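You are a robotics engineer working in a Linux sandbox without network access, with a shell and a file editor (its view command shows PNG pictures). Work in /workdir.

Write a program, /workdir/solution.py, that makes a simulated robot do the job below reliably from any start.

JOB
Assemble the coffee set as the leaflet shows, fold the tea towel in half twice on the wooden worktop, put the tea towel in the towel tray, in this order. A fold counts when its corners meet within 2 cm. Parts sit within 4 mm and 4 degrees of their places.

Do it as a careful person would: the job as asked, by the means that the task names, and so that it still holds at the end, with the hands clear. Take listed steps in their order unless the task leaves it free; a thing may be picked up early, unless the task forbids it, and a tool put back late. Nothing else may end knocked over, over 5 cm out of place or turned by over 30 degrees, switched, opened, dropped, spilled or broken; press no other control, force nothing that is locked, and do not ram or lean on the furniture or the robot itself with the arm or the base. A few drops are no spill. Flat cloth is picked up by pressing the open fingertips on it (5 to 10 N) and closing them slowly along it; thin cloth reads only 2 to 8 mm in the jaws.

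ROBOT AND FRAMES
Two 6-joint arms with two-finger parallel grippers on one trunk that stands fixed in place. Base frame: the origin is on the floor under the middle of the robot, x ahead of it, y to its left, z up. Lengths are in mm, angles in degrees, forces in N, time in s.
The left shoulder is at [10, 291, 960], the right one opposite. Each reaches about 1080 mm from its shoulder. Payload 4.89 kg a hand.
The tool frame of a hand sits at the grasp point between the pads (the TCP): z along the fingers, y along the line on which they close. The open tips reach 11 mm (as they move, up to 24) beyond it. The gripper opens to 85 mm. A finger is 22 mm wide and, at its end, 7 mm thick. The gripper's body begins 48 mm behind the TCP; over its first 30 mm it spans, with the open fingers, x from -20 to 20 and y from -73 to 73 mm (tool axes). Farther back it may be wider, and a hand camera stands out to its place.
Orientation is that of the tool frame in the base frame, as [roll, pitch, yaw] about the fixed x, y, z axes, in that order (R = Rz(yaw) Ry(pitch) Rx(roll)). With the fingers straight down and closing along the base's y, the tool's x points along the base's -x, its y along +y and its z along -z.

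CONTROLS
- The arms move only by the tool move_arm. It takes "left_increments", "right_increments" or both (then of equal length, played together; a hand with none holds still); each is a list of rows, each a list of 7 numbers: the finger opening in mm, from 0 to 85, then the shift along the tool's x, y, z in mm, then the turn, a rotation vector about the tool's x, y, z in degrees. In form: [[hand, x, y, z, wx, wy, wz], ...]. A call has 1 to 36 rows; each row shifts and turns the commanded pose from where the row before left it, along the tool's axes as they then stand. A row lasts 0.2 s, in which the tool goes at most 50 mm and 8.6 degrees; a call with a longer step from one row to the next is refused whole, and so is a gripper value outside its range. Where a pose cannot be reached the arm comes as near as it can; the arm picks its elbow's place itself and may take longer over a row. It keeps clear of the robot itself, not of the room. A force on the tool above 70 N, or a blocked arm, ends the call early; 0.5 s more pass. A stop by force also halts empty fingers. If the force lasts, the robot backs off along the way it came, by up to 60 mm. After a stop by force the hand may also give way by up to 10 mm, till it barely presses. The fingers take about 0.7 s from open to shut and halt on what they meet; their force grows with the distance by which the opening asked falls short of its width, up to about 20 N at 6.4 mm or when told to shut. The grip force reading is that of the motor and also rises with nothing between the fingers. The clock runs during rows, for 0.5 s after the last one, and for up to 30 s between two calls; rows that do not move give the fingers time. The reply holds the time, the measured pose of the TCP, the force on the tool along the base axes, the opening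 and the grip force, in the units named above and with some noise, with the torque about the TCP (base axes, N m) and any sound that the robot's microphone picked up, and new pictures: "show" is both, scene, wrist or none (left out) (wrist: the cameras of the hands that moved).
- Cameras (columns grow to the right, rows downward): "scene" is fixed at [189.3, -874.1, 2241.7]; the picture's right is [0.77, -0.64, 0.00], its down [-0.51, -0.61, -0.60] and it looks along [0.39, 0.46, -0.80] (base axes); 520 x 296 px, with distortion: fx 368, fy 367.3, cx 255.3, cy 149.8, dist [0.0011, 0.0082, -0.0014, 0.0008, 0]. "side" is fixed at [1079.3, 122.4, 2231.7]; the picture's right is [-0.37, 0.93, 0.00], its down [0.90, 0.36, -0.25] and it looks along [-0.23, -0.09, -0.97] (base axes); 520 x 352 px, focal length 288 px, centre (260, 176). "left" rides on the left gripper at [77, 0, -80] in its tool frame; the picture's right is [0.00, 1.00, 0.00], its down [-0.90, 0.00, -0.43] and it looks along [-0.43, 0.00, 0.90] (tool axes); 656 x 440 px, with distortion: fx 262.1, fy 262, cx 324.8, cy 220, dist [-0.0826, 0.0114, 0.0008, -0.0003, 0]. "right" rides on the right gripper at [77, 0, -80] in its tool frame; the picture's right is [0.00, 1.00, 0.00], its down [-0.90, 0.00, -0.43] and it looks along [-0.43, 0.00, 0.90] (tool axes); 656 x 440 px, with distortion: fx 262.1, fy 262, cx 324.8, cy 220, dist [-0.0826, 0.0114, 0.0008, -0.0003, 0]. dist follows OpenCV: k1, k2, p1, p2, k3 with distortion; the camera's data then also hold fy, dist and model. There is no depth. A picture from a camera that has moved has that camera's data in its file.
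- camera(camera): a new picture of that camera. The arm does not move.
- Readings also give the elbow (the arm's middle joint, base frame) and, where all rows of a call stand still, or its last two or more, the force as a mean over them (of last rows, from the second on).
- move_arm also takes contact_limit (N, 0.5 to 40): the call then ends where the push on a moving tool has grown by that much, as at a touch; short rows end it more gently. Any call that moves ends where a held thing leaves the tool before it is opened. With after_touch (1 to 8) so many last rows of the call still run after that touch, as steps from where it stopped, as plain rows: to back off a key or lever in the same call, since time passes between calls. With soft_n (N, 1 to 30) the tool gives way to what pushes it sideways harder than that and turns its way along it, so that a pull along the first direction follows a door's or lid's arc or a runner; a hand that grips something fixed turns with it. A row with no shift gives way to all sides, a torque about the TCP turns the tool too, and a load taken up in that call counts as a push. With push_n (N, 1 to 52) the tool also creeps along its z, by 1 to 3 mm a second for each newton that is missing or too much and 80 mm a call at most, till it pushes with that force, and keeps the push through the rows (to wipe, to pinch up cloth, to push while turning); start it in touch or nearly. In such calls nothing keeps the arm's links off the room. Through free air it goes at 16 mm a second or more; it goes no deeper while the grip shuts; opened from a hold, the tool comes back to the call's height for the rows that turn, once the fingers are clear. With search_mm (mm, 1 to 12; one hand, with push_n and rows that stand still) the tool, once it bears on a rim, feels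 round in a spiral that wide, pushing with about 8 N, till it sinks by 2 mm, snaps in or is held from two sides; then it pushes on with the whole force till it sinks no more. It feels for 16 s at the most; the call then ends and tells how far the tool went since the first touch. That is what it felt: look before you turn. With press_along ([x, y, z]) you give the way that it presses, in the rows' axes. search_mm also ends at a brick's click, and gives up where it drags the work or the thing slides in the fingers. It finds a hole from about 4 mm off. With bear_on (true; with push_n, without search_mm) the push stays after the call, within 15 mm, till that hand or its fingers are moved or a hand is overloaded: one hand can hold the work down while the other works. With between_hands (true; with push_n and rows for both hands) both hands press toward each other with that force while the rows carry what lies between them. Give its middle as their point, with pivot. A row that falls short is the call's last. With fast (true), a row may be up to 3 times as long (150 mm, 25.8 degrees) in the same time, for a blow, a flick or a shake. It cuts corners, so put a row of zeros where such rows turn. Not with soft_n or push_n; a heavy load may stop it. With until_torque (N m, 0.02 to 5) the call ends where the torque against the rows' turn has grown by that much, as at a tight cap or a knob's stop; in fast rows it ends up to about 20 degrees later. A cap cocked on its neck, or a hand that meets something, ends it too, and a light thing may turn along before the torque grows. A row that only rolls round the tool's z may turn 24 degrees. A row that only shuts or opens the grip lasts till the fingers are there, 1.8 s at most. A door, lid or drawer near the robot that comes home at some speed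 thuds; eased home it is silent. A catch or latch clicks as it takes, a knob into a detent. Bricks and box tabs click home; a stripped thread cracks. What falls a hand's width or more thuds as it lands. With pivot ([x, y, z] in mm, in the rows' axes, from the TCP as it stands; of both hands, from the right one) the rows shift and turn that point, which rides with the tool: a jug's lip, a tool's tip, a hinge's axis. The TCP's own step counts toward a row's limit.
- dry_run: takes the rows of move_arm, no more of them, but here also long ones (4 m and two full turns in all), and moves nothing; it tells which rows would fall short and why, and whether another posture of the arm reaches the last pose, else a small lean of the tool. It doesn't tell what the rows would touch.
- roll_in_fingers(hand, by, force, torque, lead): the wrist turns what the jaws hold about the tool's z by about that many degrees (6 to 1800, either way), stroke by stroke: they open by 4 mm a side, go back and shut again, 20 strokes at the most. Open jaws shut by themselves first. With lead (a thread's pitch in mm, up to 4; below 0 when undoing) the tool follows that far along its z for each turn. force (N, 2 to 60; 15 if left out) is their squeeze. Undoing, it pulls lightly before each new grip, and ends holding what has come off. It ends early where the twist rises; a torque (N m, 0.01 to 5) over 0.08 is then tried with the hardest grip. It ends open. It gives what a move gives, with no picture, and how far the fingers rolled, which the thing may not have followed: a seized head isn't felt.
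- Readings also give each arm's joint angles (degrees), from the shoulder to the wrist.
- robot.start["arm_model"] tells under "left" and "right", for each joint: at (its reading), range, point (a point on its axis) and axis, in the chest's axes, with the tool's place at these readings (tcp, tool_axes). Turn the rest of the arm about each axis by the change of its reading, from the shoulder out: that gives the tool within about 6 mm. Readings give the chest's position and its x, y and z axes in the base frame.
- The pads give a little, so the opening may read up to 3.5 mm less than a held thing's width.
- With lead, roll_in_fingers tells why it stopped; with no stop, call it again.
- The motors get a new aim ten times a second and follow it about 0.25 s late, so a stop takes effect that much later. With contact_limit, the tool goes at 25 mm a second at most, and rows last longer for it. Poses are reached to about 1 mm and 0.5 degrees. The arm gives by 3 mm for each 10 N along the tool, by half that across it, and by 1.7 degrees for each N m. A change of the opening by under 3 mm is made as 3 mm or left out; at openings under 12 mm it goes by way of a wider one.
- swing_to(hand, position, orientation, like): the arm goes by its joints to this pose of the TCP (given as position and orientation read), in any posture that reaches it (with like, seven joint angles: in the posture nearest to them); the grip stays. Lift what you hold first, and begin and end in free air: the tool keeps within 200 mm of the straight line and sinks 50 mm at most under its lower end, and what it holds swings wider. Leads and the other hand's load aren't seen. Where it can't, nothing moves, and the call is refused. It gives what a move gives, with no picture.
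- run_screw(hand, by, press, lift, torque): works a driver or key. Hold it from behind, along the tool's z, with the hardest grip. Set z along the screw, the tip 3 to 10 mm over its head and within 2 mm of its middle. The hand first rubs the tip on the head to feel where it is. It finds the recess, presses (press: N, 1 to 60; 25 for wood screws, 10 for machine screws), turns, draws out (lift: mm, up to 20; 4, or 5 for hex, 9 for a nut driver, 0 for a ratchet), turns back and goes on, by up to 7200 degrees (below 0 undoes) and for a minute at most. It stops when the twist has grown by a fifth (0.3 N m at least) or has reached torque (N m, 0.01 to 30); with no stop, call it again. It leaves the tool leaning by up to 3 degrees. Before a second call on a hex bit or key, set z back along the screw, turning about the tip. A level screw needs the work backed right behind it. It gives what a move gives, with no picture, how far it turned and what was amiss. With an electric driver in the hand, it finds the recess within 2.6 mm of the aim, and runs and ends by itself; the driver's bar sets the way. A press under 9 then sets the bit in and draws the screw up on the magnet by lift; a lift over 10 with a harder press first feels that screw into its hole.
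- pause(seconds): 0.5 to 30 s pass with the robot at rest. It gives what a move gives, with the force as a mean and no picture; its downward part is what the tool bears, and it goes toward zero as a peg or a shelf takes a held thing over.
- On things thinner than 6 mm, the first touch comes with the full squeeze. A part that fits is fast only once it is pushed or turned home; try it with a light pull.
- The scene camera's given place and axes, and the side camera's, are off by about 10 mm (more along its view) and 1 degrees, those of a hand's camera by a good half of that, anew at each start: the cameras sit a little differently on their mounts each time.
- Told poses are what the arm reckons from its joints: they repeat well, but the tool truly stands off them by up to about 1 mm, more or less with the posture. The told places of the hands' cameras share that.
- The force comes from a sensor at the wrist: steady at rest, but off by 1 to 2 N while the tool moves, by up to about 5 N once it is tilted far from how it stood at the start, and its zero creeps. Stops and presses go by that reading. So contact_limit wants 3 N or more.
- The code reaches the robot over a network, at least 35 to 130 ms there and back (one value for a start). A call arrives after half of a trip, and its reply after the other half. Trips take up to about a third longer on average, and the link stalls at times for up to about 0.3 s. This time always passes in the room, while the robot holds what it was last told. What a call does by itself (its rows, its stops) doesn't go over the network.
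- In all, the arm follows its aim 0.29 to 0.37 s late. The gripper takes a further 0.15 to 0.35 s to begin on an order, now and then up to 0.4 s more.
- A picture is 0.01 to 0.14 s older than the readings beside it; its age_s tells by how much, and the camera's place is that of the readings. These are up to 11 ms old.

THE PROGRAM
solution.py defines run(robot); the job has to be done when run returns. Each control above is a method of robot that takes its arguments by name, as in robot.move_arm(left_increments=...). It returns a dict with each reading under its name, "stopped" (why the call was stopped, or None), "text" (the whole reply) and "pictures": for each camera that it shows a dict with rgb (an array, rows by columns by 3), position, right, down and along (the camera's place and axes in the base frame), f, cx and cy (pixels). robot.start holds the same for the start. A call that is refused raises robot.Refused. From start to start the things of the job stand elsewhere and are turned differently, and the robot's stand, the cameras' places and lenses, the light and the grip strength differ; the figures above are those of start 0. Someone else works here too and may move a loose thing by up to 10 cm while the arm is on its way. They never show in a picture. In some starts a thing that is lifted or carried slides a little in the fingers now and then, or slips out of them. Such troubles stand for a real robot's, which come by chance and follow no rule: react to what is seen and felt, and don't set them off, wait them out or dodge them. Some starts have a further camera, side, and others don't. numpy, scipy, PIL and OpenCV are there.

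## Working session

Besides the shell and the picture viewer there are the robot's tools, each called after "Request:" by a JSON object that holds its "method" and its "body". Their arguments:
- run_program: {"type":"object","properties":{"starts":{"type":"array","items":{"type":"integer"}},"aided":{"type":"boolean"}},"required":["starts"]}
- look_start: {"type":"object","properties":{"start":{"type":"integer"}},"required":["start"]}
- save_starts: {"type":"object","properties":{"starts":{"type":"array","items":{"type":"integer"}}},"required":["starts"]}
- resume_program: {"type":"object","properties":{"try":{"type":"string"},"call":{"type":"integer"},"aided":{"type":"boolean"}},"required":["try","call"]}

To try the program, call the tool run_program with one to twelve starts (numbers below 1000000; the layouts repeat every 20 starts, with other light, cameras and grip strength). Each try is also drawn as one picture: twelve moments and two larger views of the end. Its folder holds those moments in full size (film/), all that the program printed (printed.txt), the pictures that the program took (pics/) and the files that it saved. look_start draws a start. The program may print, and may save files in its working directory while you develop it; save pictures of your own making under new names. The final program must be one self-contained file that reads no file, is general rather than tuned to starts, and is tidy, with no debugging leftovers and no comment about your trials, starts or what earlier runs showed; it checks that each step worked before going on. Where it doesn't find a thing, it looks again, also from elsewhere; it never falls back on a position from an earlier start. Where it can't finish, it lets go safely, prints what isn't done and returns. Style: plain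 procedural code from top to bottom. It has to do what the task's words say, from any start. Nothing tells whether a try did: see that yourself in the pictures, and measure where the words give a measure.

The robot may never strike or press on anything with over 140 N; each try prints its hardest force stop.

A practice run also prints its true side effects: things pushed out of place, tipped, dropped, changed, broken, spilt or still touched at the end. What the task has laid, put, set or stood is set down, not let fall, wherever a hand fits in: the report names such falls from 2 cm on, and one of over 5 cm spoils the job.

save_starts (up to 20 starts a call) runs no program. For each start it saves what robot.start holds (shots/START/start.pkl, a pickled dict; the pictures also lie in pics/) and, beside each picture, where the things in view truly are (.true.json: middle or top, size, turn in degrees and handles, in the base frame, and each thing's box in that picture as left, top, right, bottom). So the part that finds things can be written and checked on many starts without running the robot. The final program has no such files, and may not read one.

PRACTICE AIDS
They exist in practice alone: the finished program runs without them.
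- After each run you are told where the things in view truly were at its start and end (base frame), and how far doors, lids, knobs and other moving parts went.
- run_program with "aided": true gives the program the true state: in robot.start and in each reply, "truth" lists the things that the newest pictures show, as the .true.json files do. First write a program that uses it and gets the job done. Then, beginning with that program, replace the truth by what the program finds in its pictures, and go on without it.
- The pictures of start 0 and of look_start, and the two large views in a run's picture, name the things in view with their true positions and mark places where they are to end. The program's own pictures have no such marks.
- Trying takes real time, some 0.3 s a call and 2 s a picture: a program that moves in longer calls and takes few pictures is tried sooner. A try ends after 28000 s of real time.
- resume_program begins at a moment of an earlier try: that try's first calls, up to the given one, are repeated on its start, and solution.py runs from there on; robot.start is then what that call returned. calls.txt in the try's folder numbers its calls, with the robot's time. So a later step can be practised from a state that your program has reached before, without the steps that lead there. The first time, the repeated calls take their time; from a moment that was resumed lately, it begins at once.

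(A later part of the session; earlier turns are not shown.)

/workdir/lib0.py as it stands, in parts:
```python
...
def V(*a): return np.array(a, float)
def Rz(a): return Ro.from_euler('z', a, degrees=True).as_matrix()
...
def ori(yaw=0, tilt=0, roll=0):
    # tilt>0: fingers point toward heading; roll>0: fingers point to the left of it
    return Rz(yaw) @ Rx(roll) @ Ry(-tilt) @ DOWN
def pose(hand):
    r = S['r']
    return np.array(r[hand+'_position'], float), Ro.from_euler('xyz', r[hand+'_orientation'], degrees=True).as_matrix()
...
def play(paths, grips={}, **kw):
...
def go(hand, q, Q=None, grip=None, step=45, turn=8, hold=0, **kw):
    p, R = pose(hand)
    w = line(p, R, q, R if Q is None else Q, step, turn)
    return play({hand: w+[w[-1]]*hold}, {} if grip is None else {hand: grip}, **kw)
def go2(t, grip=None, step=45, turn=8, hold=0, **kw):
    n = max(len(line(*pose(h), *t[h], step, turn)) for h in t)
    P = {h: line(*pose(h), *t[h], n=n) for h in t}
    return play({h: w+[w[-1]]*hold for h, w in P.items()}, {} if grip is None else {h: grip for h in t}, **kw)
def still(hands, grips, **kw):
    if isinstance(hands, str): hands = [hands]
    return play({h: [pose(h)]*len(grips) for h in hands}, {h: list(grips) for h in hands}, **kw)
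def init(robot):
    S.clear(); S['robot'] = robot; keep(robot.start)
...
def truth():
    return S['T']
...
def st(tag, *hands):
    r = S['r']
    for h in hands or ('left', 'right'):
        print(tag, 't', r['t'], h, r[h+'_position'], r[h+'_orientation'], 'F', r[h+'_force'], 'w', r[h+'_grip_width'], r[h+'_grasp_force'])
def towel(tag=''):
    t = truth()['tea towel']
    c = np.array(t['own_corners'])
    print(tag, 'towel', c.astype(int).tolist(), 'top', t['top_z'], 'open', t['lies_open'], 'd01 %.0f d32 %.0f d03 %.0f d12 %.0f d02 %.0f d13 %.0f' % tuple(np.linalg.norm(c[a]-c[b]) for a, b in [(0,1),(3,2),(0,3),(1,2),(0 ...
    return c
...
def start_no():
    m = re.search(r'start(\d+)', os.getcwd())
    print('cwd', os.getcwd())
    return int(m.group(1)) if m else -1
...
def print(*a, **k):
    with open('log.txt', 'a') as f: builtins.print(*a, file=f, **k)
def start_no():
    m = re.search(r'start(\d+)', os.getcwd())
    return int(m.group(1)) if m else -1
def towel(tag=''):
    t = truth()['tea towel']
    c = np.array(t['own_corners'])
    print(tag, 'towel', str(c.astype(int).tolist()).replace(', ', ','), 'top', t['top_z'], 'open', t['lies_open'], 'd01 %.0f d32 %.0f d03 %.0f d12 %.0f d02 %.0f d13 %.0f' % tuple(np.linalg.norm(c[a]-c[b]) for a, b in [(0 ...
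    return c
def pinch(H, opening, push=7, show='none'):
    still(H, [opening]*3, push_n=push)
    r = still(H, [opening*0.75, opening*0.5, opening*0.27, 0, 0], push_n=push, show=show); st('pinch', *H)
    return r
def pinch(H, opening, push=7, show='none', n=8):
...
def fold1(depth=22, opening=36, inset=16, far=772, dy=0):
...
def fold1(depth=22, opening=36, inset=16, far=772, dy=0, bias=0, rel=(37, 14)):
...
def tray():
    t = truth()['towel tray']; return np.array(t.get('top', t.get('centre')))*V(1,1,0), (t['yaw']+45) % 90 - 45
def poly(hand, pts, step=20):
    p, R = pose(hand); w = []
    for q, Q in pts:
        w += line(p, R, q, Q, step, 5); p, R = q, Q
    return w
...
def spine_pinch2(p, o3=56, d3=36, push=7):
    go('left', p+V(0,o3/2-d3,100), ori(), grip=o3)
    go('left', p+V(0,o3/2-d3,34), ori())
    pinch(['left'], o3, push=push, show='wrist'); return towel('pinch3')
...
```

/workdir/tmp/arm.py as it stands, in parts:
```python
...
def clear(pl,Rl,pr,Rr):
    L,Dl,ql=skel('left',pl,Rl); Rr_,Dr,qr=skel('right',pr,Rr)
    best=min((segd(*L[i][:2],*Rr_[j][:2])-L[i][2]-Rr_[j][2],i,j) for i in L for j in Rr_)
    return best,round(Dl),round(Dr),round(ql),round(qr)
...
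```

```bash
cd /workdir; cat > tmp/arm3.py <<'E'
from arm import *
def tip(p,Q): return p-24*Q[:,2],Q
for tl,tr,gl,gr in [(0,36,20,128),(8,42,20,128),(12,45,20,128),(8,42,28,128),(8,42,20,122),(15,48,20,128)]:
  print(tl,tr,gl,gr)
  for xo,y,z in ((772,300,925),(822,300,925),(772,0,1120),(822,56,1120),(822,20,1120)):
        c=clear(*tip(V(xo-gl,y,z),ori(0,tl)),*tip(V(xo-gr,y,z),ori(0,tr)))
        print('   ',xo,y,'%.0f %s %s'%c[0],c[1:])
E
cd tmp; python3 arm3.py; cd ..; cat >> lib0.py <<'E'
def tipq(p, Q):
    # TCP for a fingertip corner at p
    t = np.degrees(np.arccos(-Q[2,2]))
    return p - Q[:,2]*24 + V(0, 0, 11*np.sin(np.radians(t))), Q
def midfold2(o=56, gl=20, gr=128, push=8, off=0, top=208, drag=50, opn=30, tl=8, tr=42, zend=14, hands=2):
    H = ['left', 'right'][:hands]
    Q = {'left': ori(0, tl), 'right': ori(0, tr)}
    c = towel()
    xo = c[:,0].mean(); yc = c[:,1].mean()
    go2({'left': (V(xo-20,yc,1080), Q['left']), 'right': (V(xo-170,yc-250,1080), Q['right'])}, grip=o, show='wrist'); c = towel('fold1')
    e = c.mean(0)
    x = {'left': e[0]-gl, 'right': e[0]-gr}
    at = lambda y, z: {h: tipq(V(x[h], y, 910+z), Q[h]) for h in H}
    y = e[1]+off
    go2(at(y, 90)); go2(at(y, 10))
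    pinch(H, o, push=push, show='wrist'); towel('pinch2')
    y1 = min(e[1]+185, 300)
    y0 = y1 - drag - 190
    def run(pts, step, **kw):
        P = {h: [] for h in H}
        for (ya, za), (yb, zb) in zip(pts, pts[1:]):
            n = int(np.hypot(yb-ya, zb-za)//step)+1
            for k in range(1, n+1):
                a = at(ya+(yb-ya)*k/n, za+(zb-za)*k/n)
                for h in H: P[h].append(a[h])
        play(P, **kw)
    run([(y, 0), (y, 110), (y0-10, top), (y0-10, top), (y0-10, top)], 20, show='wrist'); towel('hang'); st('hang', *H)
    run([(y0-10, top), (y0+5, 190), (y0+100, 110), (y0+180, 35), (y0+200, zend), (y1, zend)], 12, show='wrist'); towel('down2')
    still(H, [opn])
    go2(at(y1, 90), step=15)
    go2({'left': (V(e[0]-35, y1-100, 1070), ori()), 'right': (V(500,-250,1100), ori())}, grip=56, show='wrist')
    return towel('fold2'), V(e[0]-72, y1, 911)
def low_transfer3(h=130, side=35):
    tr, yaw = tray()
    p, Q = pose('left')
    T = lambda x, y, z: tr + Rz(yaw) @ V(x, y, 0) + V(0, 0, 934+z)
    u = Rz(yaw).T @ (p-tr)
    x = np.clip(u[0], -side, side)
    Q1 = ori(yaw)
    play({'left': poly('left', [(p+V(0,0,30), Q), (T((x+u[0])/2,u[1]-30,h), Q1), (T(x,max(u[1]-10, -190),h), Q1), (T(x,-40,h), Q1)], 15)}, show='wrist'); towel('rim')
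    play({'left': poly('left', [(T(x,50,(h+30)/2), Q1), (T(x,97,22), Q1)], 12)}, show='wrist'); towel('laid')
    still(['left'], [24])
    go('left', pose('left')[0]+V(0,0,120), step=20)
    go('left', V(tr[0], tr[1], 1070), ori(), grip=85, show='wrist'); towel('end')
E
cat > body.py <<'E'
def run(robot):
    init(robot)
    v = (start_no()//20) % 10
    o, off, drag, bias, gl, d3, o3, h = [(56,0,50,3,20,24,44,130), (44,0,50,3,20,24,44,130), (70,0,50,3,20,24,44,130), (56,-6,50,3,20,24,44,110), (56,6,50,3,20,24,44,130),
        (56,0,90,3,20,30,50,130), (56,0,50,0,28,30,50,110), (70,-6,90,0,20,24,44,150), (44,0,20,5,28,30,50,130), (56,-12,50,3,20,24,44,130)][v]
    print('# variant', v, o, off, drag, bias, gl, d3, o3, h)
    fold1(dy=0, bias=bias, rel=(28,22), far=truth()['wooden worktop']['top'][0]-298+180)
    c, p = midfold2(o=o, off=off, drag=drag, gl=gl)
    spine_pinch2(V(p[0], c[:,1].mean()+195, 911), o3, d3)
    low_transfer3(h)
E
cat lib0.py body.py > solution.py
```

```text
0 36 20 128
    772 300 35 cam grip (633, 749, 1, 44)
    822 300 35 cam grip (680, 776, 1, 41)
    772 0 35 cam grip (818, 594, -22, 26)
    822 56 35 cam grip (833, 660, -17, 28)
    822 20 35 cam grip (847, 638, -19, 26)
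8 42 20 128
    772 300 27 cam grip (593, 737, 1, 43)
    822 300 27 cam grip (640, 764, 1, 40)
    772 0 27 cam grip (783, 572, -23, 26)
    822 56 27 cam grip (797, 639, -17, 27)
    822 20 27 cam grip (812, 616, -20, 25)
12 45 20 128
    772 300 23 cam grip (574, 733, 1, 42)
    822 300 23 cam grip (621, 759, 1, 39)
    772 0 23 cam grip (766, 562, -23, 25)
    822 56 23 cam grip (778, 629, -18, 26)
    822 20 23 cam grip (794, 606, -20, 24)
8 42 28 128
    772 300 19 cam grip (586, 737, 1, 43)
    822 300 19 cam grip (633, 764, 1, 40)
    772 0 19 cam grip (778, 572, -23, 26)
    822 56 19 cam grip (790, 639, -18, 27)
    822 20 19 cam grip (806, 616, -20, 25)
8 42 20 122
    772 300 21 cam grip (593, 740, 1, 42)
    822 300 21 cam grip (640, 767, 1, 40)
    772 0 21 cam grip (783, 576, -23, 25)
    822 56 21 cam grip (797, 643, -17, 27)
    822 20 21 cam grip (812, 620, -20, 24)
15 48 20 128
    772 300 21 cam grip (559, 728, 1, 41)
    822 300 21 cam grip (606, 755, 1, 38)
    772 0 21 cam grip (753, 552, -23, 24)
    822 56 21 cam grip (765, 620, -18, 26)
    822 20 21 cam grip (780, 596, -20, 23)
```

```bash
cd /workdir && cat lib0.py && echo ------- && cat body.py && cat show.sh
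```

```text
import numpy as np, cv2, pickle, time
from scipy.spatial.transform import Rotation as Ro, Slerp
np.set_printoptions(precision=1, suppress=True, linewidth=200)
S = {}
DOWN = np.diag([-1.0, 1.0, -1.0])
def V(*a): return np.array(a, float)
def Rz(a): return Ro.from_euler('z', a, degrees=True).as_matrix()
def Ry(a): return Ro.from_euler('y', a, degrees=True).as_matrix()
def Rx(a): return Ro.from_euler('x', a, degrees=True).as_matrix()
def ori(yaw=0, tilt=0, roll=0):
    # tilt>0: fingers point toward heading; roll>0: fingers point to the left of it
    return Rz(yaw) @ Rx(roll) @ Ry(-tilt) @ DOWN
def pose(hand):
    r = S['r']
    return np.array(r[hand+'_position'], float), Ro.from_euler('xyz', r[hand+'_orientation'], degrees=True).as_matrix()
def keep(r):
    S['r'] = {**S.get('r', {}), **r}
    for t in r.get('truth') or []: S.setdefault('T', {})[t['name']] = t
    return r
def stretch(hand, p, R):
    side = 1 if hand == 'left' else -1
    W = p - 242*R[:,2] - V(60, 420*side, 960)
    d = np.hypot(W[0], W[1])
    b = np.arctan2(W[1], W[0]) + side*np.arcsin(134/d)
    u = V(np.cos(b), np.sin(b), 0); a = V(-np.sin(b), np.cos(b), 0)
    v = np.cross(R[:,2], a); v /= np.linalg.norm(v)
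    w = W - 100*v
    return np.hypot(w@u, w[2])
def line(p, R, q, Q, step=45, turn=8, n=None):
    q = np.array(q, float)
    rv = Ro.from_matrix(R.T @ Q).as_rotvec(degrees=True)
    n = n or max(1, int(np.ceil(max(np.linalg.norm(q-p)/step, np.linalg.norm(rv)/turn))))
    return [(p+(q-p)*k/n, R @ Ro.from_rotvec(rv*k/n, degrees=True).as_matrix()) for k in range(1, n+1)]
def play(paths, grips={}, **kw):
    n = max(len(w) for w in paths.values())
    G = {}
    for h in paths:
        paths[h] = list(paths[h]) + [paths[h][-1]]*(n-len(paths[h]))
        g = grips.get(h, S.setdefault('g'+h, 85))
        G[h] = list(g)+[g[-1]]*(n-len(g)) if np.ndim(g) else [g]*n
        S['g'+h] = G[h][-1]
    for i in range(0, n, 36):
        args = {}
        for h, w in paths.items():
            p, R = pose(h); rows = []
            for (q, Q), g in zip(w[i:i+36], G[h][i:i+36]):
                rows.append([float(g), *map(float, R.T@(q-p)), *map(float, Ro.from_matrix(R.T@Q).as_rotvec(degrees=True))])
                p, R = q, Q
            args[h+'_increments'] = rows
        k = dict(kw)
        if i+36 < n: k.pop('show', None)
        r = keep(S['robot'].move_arm(**args, **k))
        if r['stopped']:
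            print('stopped:', r['stopped']); break
    return r
def go(hand, q, Q=None, grip=None, step=45, turn=8, hold=0, **kw):
    p, R = pose(hand)
    w = line(p, R, q, R if Q is None else Q, step, turn)
    return play({hand: w+[w[-1]]*hold}, {} if grip is None else {hand: grip}, **kw)
def go2(t, grip=None, step=45, turn=8, hold=0, **kw):
    n = max(len(line(*pose(h), *t[h], step, turn)) for h in t)
    P = {h: line(*pose(h), *t[h], n=n) for h in t}
    return play({h: w+[w[-1]]*hold for h, w in P.items()}, {} if grip is None else {h: grip for h in t}, **kw)
def still(hands, grips, **kw):
    if isinstance(hands, str): hands = [hands]
    return play({h: [pose(h)]*len(grips) for h in hands}, {h: list(grips) for h in hands}, **kw)
def init(robot):
    S.clear(); S['robot'] = robot; keep(robot.start)
def cam_to(hand, campos, yaw, tilt, **kw):
    Q = ori(yaw, tilt)
    return go(hand, np.array(campos) - Q @ np.array([77,0,-80.]), Q, **kw)
def truth():
    return S['T']
def snap(*cams):
    for c in cams: r = keep(S['robot'].camera(camera=c))
    return r
def st(tag, *hands):
    r = S['r']
    for h in hands or ('left', 'right'):
        print(tag, 't', r['t'], h, r[h+'_position'], r[h+'_orientation'], 'F', r[h+'_force'], 'w', r[h+'_grip_width'], r[h+'_grasp_force'])
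def towel(tag=''):
    t = truth()['tea towel']
    c = np.array(t['own_corners'])
    print(tag, 'towel', c.astype(int).tolist(), 'top', t['top_z'], 'open', t['lies_open'], 'd01 %.0f d32 %.0f d03 %.0f d12 %.0f d02 %.0f d13 %.0f' % tuple(np.linalg.norm(c[a]-c[b]) for a, b in [(0,1),(3,2),(0,3),(1,2),(0,2),(1,3)]))
    return c
import os, re
def start_no():
    m = re.search(r'start(\d+)', os.getcwd())
    print('cwd', os.getcwd())
    return int(m.group(1)) if m else -1
import builtins
def print(*a, **k):
    with open('log.txt', 'a') as f: builtins.print(*a, file=f, **k)
def start_no():
    m = re.search(r'start(\d+)', os.getcwd())
    return int(m.group(1)) if m else -1
def towel(tag=''):
    t = truth()['tea towel']
    c = np.array(t['own_corners'])
    print(tag, 'towel', str(c.astype(int).tolist()).replace(', ', ','), 'top', t['top_z'], 'open', t['lies_open'], 'd01 %.0f d32 %.0f d03 %.0f d12 %.0f d02 %.0f d13 %.0f' % tuple(np.linalg.norm(c[a]-c[b]) for a, b in [(0,1),(3,2),(0,3),(1,2),(0,2),(1,3)]))
    return c
def pinch(H, opening, push=7, show='none'):
    still(H, [opening]*3, push_n=push)
    r = still(H, [opening*0.75, opening*0.5, opening*0.27, 0, 0], push_n=push, show=show); st('pinch', *H)
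    return r
def pinch(H, opening, push=7, show='none', n=8):
    still(H, [opening]*3, push_n=push)
    g = list(np.linspace(opening, 0, n+1))[1:] + [0]*4
    P = {}
    for h in H:
        p, R = pose(h)
        P[h] = [(p + R[:,0]*0.15*(-1)**k, R) for k in range(len(g))]
    r = play(P, {h: g for h in H}, push_n=push, show=show); st('pinch', *H)
    return r
def fold1(depth=22, opening=36, inset=16, far=772, dy=0):
    c = towel()
    H = ('left', 'right')
    Q = {'left': ori(90), 'right': ori(-90)}
    dx = depth - opening/2
    a = {'right': c[0]+V(dx, inset, 0), 'left': c[3]+V(dx, -inset, 0)}
    go2({h: (a[h]+V(0,0,150), Q[h]) for h in H}, grip=opening)
    go2({h: (a[h]+V(0,0,28), Q[h]) for h in H})
    pinch(H, opening)
    a = {h: pose(h)[0] for h in H}
    D = far - (c[1,0]+c[2,0])/2 + 20
    play({h: line(a[h], Q[h], a[h]+V(0,0,25), Q[h], 15) + line(a[h]+V(0,0,25), Q[h], a[h]+V(D,dy,30), Q[h], 25) for h in H}, show='wrist'); c = towel('drag')
    a = {h: pose(h)[0]*V(1,1,0)+V(0,0,911) for h in H}
    b = {'right': c[1]+V(-30, inset, 0), 'left': c[2]+V(-19, -inset, 0)}
    def arc(h, s, hi=105):
        t = np.pi*s
        m = (a[h]+b[h])/2; e = (b[h]-a[h])/2
        return (m - e*np.cos(t) + V(0,0,30+hi*np.sin(t)), Q[h])
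    play({h: [arc(h, s) for s in np.linspace(0.12, 0.98, 18)] for h in H})
    still(H, [30])
    go2({h: (pose(h)[0]+V(15,0,100), Q[h]) for h in H}, step=20)
def towel(tag=''):
    t = truth()['tea towel']
    c = np.array(t['own_corners'])
    d = {f'{a}{b}': np.linalg.norm((c[a]-c[b])[:2]) for a, b in [(0,1),(3,2),(0,3),(1,2),(0,2),(1,3)]}
    rel = ' '.join('c%d(%+d,%+d,%d)' % (k, *(c[k]-c[1])[:2], c[k][2]-910) for k in (0, 3, 2))
    if d['03'] > 300: rel = 'c0(%+d,%+d,%d) c3-c2(%+d,%+d,%d) c2(%d,%d)' % (*(c[0]-c[1])[:2], c[0][2]-910, *(c[3]-c[2])[:2], c[3][2]-910, *c[2][:2])
    print('#', tag, 'c1(%d,%d,%d)' % (*c[1][:2], c[1][2]-910), rel, 'top', int(t['top_z']-910), 'max %.0f' % (max(d.values()) if d['03'] < 300 else max(d['01'], d['32'])))
    return c
def fold1(depth=22, opening=36, inset=16, far=772, dy=0, bias=0, rel=(37, 14)):
    c = towel()
    H = ('left', 'right')
    Q = {'left': ori(90), 'right': ori(-90)}
    dx = depth - opening/2
    a = {'right': c[0]+V(dx, inset, 0), 'left': c[3]+V(dx, -inset, 0)}
    go2({h: (a[h]+V(0,0,150), Q[h]) for h in H}, grip=opening)
    go2({h: (a[h]+V(0,0,28), Q[h]) for h in H})
    pinch(H, opening)
    a = {h: pose(h)[0] for h in H}
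    D = far - (c[1,0]+c[2,0])/2 + 20
    play({h: line(a[h], Q[h], a[h]+V(0,0,25), Q[h], 15) + line(a[h]+V(0,0,25), Q[h], a[h]+V(D,dy,30), Q[h], 25) for h in H}, show='wrist'); c = towel('drag')
    a = {h: pose(h)[0]*V(1,1,0)+V(0,0,911) for h in H}
    b = {'right': c[1]+V(-rel[0], inset-bias, 0), 'left': c[2]+V(-rel[1], -inset-bias, 0)}
    def arc(h, s, hi=105):
        t = np.pi*s
        m = (a[h]+b[h])/2; e = (b[h]-a[h])/2
        return (m - e*np.cos(t) + V(0,0,30+hi*np.sin(t)), Q[h])
    play({h: [arc(h, s) for s in np.linspace(0.12, 0.98, 18)] for h in H})
    still(H, [30])
    go2({h: (pose(h)[0]+V(15,0,100), Q[h]) for h in H}, step=20)
def fold2(d2=30, o2=42, tA=36, psi=0, push=7, roll=0, rel=32, hi=140, gxl=20):
    go2({'left': (V(740,260,1080), ori()), 'right': (V(600,-30,1080), ori(0, tA))}, grip=o2, show='wrist'); c = towel('fold1')
    H = ['left', 'right']
    gx = {'left': gxl, 'right': 128}
    def tip(h, p, r=0):
        Q = Rx(-r) @ (ori(psi, tA) if h == 'right' else ori(-psi))
        return p - Q[:,2]*24 + V(0, 0, 6 if h == 'right' else 0), Q
    e = (c[2]+c[3])/2
    a = {h: V(e[0]-gx[h], c[3][1]-(d2-o2/2), 911) for h in H}
    go2({h: tip(h, a[h]+V(0,0,80)) for h in H})
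    go2({h: tip(h, a[h]+V(0,0,6)) for h in H})
    off = c[2][1]-c[3][1]
    pinch(H, o2, push=push, show='wrist'); c = towel('pinch2')
    e = (c[0]+c[1])/2
    b = {h: V(e[0]-gx[h], c[1][1]+rel+off, 917) for h in H}
    def arc(h, s):
        t = np.pi*s
        m = (a[h]+b[h])/2; e = (b[h]-a[h])/2
        return tip(h, m - e*np.cos(t) + V(0,0,8+hi*np.sin(t)), roll*s)
    play({h: [arc(h, s) for s in np.linspace(0.02, 0.98, 30)] for h in H}, show='wrist'); towel('down2')
    still(H, [36])
    go2({h: (pose(h)[0]+V(0,-15,100), pose(h)[1]) for h in H}, step=20)
    go2({'right': (V(500,-230,1100), ori()), 'left': (V(730,-20,1070), ori())}, grip=56, show='wrist'); c = towel('fold2')
    return c
def spine_pinch(c, o3=56, d3=36, gx=72, push=7):
    e = (c[0]+c[1])/2
    sp = V(e[0]-gx, c[1][1]+193, 911)
    go('left', sp+V(0,o3/2-d3,100), ori(), grip=o3)
    go('left', sp+V(0,o3/2-d3,32), ori())
    pinch(['left'], o3, push=push, show='wrist'); return towel('pinch3')
def tray():
    t = truth()['towel tray']; return np.array(t.get('top', t.get('centre')))*V(1,1,0), (t['yaw']+45) % 90 - 45
def poly(hand, pts, step=20):
    p, R = pose(hand); w = []
    for q, Q in pts:
        w += line(p, R, q, Q, step, 5); p, R = q, Q
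    return w
def pinch(H, opening, push=7, show='none', n=6, shut=0):
    still(H, [opening]*3, push_n=push)
    g = list(np.linspace(opening, shut, n+1))[1:] + [shut]*4
    P = {}
    for h in H:
        p, R = pose(h)
        P[h] = [(p + R[:,0]*0.15*(-1)**k, R) for k in range(len(g))]
    r = play(P, {h: g for h in H}, push_n=push, show=show); st('pinch', *H)
    return r
def fold2(d2=30, gap=10, tA=36, psi=0, push=7, roll=0, rel=0, hi=140, gxl=20, gxr=128, shut=0, zend=917, out=(0,-15,100), opn=36):
    go2({'left': (V(740,260,1080), ori()), 'right': (V(600,-30,1080), ori(0, tA))}, grip=44, show='wrist'); c = towel('fold1')
    H = ['left', 'right']
    gx = {'left': gxl, 'right': gxr}
    off = c[2][1]-c[3][1]
    o2 = d2+off+gap
    def tip(h, p, r=0):
        Q = Rx(-r) @ (ori(psi, tA) if h == 'right' else ori(-psi))
        return p - Q[:,2]*24 + V(0, 0, 6 if h == 'right' else 0), Q
    e = (c[2]+c[3])/2
    a = {h: V(e[0]-gx[h], c[3][1]-(d2-o2/2), 911) for h in H}
    a['right'][1] += off/2
    go2({h: tip(h, a[h]+V(0,0,80)) for h in H}, grip=o2)
    go2({h: tip(h, a[h]+V(0,0,6)) for h in H})
    pinch(H, o2, push=push, show='wrist', shut=shut); c = towel('pinch2')
    e = (c[0]+c[1])/2
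    b = {h: V(e[0]-gx[h], c[1][1]+30+rel, zend) for h in H}
    def arc(h, s):
        t = np.pi*s
        m = (a[h]+b[h])/2; e = (b[h]-a[h])/2
        return tip(h, m - e*np.cos(t) + V(0,0,8+hi*np.sin(t)), roll*s)
    play({h: [arc(h, s) for s in np.linspace(0.02, 0.98, 30)] for h in H}, show='wrist'); towel('down2')
    still(H, [opn], show='wrist')
    go2({h: (pose(h)[0]+V(*out), pose(h)[1]) for h in H}, step=20)
    go2({'right': (V(500,-230,1100), ori()), 'left': (V(730,-20,1070), ori())}, grip=56, show='wrist'); c = towel('fold2')
    return c
def low_transfer(h=130):
    tr, yaw = tray()
    p, Q = pose('left')
    T = lambda x, y, z: tr + Rz(yaw) @ V(x, y, 0) + V(0, 0, 934+z)
    Q1 = ori(yaw)
    play({'left': poly('left', [(p+V(0,20,35), Q), (T(0,-230,h*0.7), Q1), (T(0,-150,h), Q1), (T(0,-40,h), Q1)])}, show='both'); towel('rim')
    play({'left': poly('left', [(T(0,50,(h+30)/2), Q1), (T(0,97,22), Q1)], 12)}, show='both'); towel('laid')
    still(['left'], [24])
    go('left', pose('left')[0]+V(0,0,120), step=20)
    go('left', V(tr[0]+30, tr[1], 1080), ori(), grip=85, show='wrist'); towel('end')
def midfold(o=56, gx=72, push=7, off=0, top=225, slope=1.0, drag=40, opn=30, xt=None):
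    go2({'left': (V(740,100,1080), ori()), 'right': (V(500,-300,1100), ori())}, grip=o, show='wrist'); c = towel('fold1')
    e = c.mean(0)
    m = V(e[0]-gx, e[1]+off, 934)
    Q = ori()
    go('left', m+V(0,0,12), Q)
    pinch(['left'], o, push=push, show='wrist'); towel('pinch2')
    x = m[0] if xt is None else xt
    y1 = m[1]+175                     # where the spine ends
    y0 = y1 - drag - 190 - 10
    play({'left': poly('left', [(m+V(0,0,150), Q), (V(x, y0-30, 934+top), Q)], 20)+[(V(x, y0-30, 934+top), Q)]*3}, show='both'); towel('hang')
    pts = [(V(x, y0, 934+200), Q), (V(x, y0+100*slope, 934+115), Q), (V(x, y0+185, 934+40), Q), (V(x, y1, 934+18), Q)]
    play({'left': poly('left', pts, 12)}, show='wrist'); towel('down2')
    still(['left'], [opn])
    go('left', pose('left')[0]+V(0,0,60), step=15)
    go('left', V(x+40, y1-100, 1070), grip=56, show='wrist')
    return towel('fold2'), V(x, y1, 911)
def spine_pinch2(p, o3=56, d3=36, push=7):
    go('left', p+V(0,o3/2-d3,100), ori(), grip=o3)
    go('left', p+V(0,o3/2-d3,34), ori())
    pinch(['left'], o3, push=push, show='wrist'); return towel('pinch3')
def low_transfer2(h=130):
    tr, yaw = tray()
    p, Q = pose('left')
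    T = lambda x, y, z: tr + Rz(yaw) @ V(x, y, 0) + V(0, 0, 934+z)
    Q1 = ori(yaw)
    play({'left': poly('left', [(p+V(0,0,30), Q), (T(0,-170,h), Q1), (T(0,-40,h), Q1)], 15)}, show='wrist'); towel('rim')
    play({'left': poly('left', [(T(0,50,(h+30)/2), Q1), (T(0,97,22), Q1)], 12)}, show='wrist'); towel('laid')
    still(['left'], [24])
    go('left', pose('left')[0]+V(0,0,120), step=20)
    go('left', V(tr[0]+30, tr[1], 1080), ori(), grip=85, show='wrist'); towel('end')
def tipq(p, Q):
    # TCP for a fingertip corner at p
    t = np.degrees(np.arccos(-Q[2,2]))
    return p - Q[:,2]*24 + V(0, 0, 11*np.sin(np.radians(t))), Q
def midfold2(o=56, gl=20, gr=128, push=8, off=0, top=208, drag=50, opn=30, tl=8, tr=42, zend=14, hands=2):
    H = ['left', 'right'][:hands]
    Q = {'left': ori(0, tl), 'right': ori(0, tr)}
    c = towel()
    xo = c[:,0].mean(); yc = c[:,1].mean()
    go2({'left': (V(xo-20,yc,1080), Q['left']), 'right': (V(xo-170,yc-250,1080), Q['right'])}, grip=o, show='wrist'); c = towel('fold1')
    e = c.mean(0)
    x = {'left': e[0]-gl, 'right': e[0]-gr}
    at = lambda y, z: {h: tipq(V(x[h], y, 910+z), Q[h]) for h in H}
    y = e[1]+off
    go2(at(y, 90)); go2(at(y, 10))
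    pinch(H, o, push=push, show='wrist'); towel('pinch2')
    y1 = min(e[1]+185, 300)
    y0 = y1 - drag - 190
    def run(pts, step, **kw):
        P = {h: [] for h in H}
        for (ya, za), (yb, zb) in zip(pts, pts[1:]):
            n = int(np.hypot(yb-ya, zb-za)//step)+1
            for k in range(1, n+1):
                a = at(ya+(yb-ya)*k/n, za+(zb-za)*k/n)
                for h in H: P[h].append(a[h])
        play(P, **kw)
    run([(y, 0), (y, 110), (y0-10, top), (y0-10, top), (y0-10, top)], 20, show='wrist'); towel('hang'); st('hang', *H)
    run([(y0-10, top), (y0+5, 190), (y0+100, 110), (y0+180, 35), (y0+200, zend), (y1, zend)], 12, show='wrist'); towel('down2')
    still(H, [opn])
    go2(at(y1, 90), step=15)
    go2({'left': (V(e[0]-35, y1-100, 1070), ori()), 'right': (V(500,-250,1100), ori())}, grip=56, show='wrist')
    return towel('fold2'), V(e[0]-72, y1, 911)
def low_transfer3(h=130, side=35):
    tr, yaw = tray()
    p, Q = pose('left')
    T = lambda x, y, z: tr + Rz(yaw) @ V(x, y, 0) + V(0, 0, 934+z)
    u = Rz(yaw).T @ (p-tr)
    x = np.clip(u[0], -side, side)
    Q1 = ori(yaw)
    play({'left': poly('left', [(p+V(0,0,30), Q), (T((x+u[0])/2,u[1]-30,h), Q1), (T(x,max(u[1]-10, -190),h), Q1), (T(x,-40,h), Q1)], 15)}, show='wrist'); towel('rim')
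    play({'left': poly('left', [(T(x,50,(h+30)/2), Q1), (T(x,97,22), Q1)], 12)}, show='wrist'); towel('laid')
    still(['left'], [24])
    go('left', pose('left')[0]+V(0,0,120), step=20)
    go('left', V(tr[0], tr[1], 1070), ori(), grip=85, show='wrist'); towel('end')
-------
def run(robot):
    init(robot)
    v = (start_no()//20) % 10
    o, off, drag, bias, gl, d3, o3, h = [(56,0,50,3,20,24,44,130), (44,0,50,3,20,24,44,130), (70,0,50,3,20,24,44,130), (56,-6,50,3,20,24,44,110), (56,6,50,3,20,24,44,130),
        (56,0,90,3,20,30,50,130), (56,0,50,0,28,30,50,110), (70,-6,90,0,20,24,44,150), (44,0,20,5,28,30,50,130), (56,-12,50,3,20,24,44,130)][v]
    print('# variant', v, o, off, drag, bias, gl, d3, o3, h)
    fold1(dy=0, bias=bias, rel=(28,22), far=truth()['wooden worktop']['top'][0]-298+180)
    c, p = midfold2(o=o, off=off, drag=drag, gl=gl)
    spine_pinch2(V(p[0], c[:,1].mean()+195, 911), o3, d3)
    low_transfer3(h)
#!/bin/bash
# usage: show.sh prefix pattern
for d in $(ls -d /workdir/runs/$1_start* | sort -t't' -k3 -n); do echo "== $(basename $d) $(grep variant $d/log.txt)  w: $(grep '^pinch t' $d/log.txt | awk '{printf "%s ",$(NF-1)}')"; grep -E "^# ($2)|stopped" $d/log.txt; done
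```

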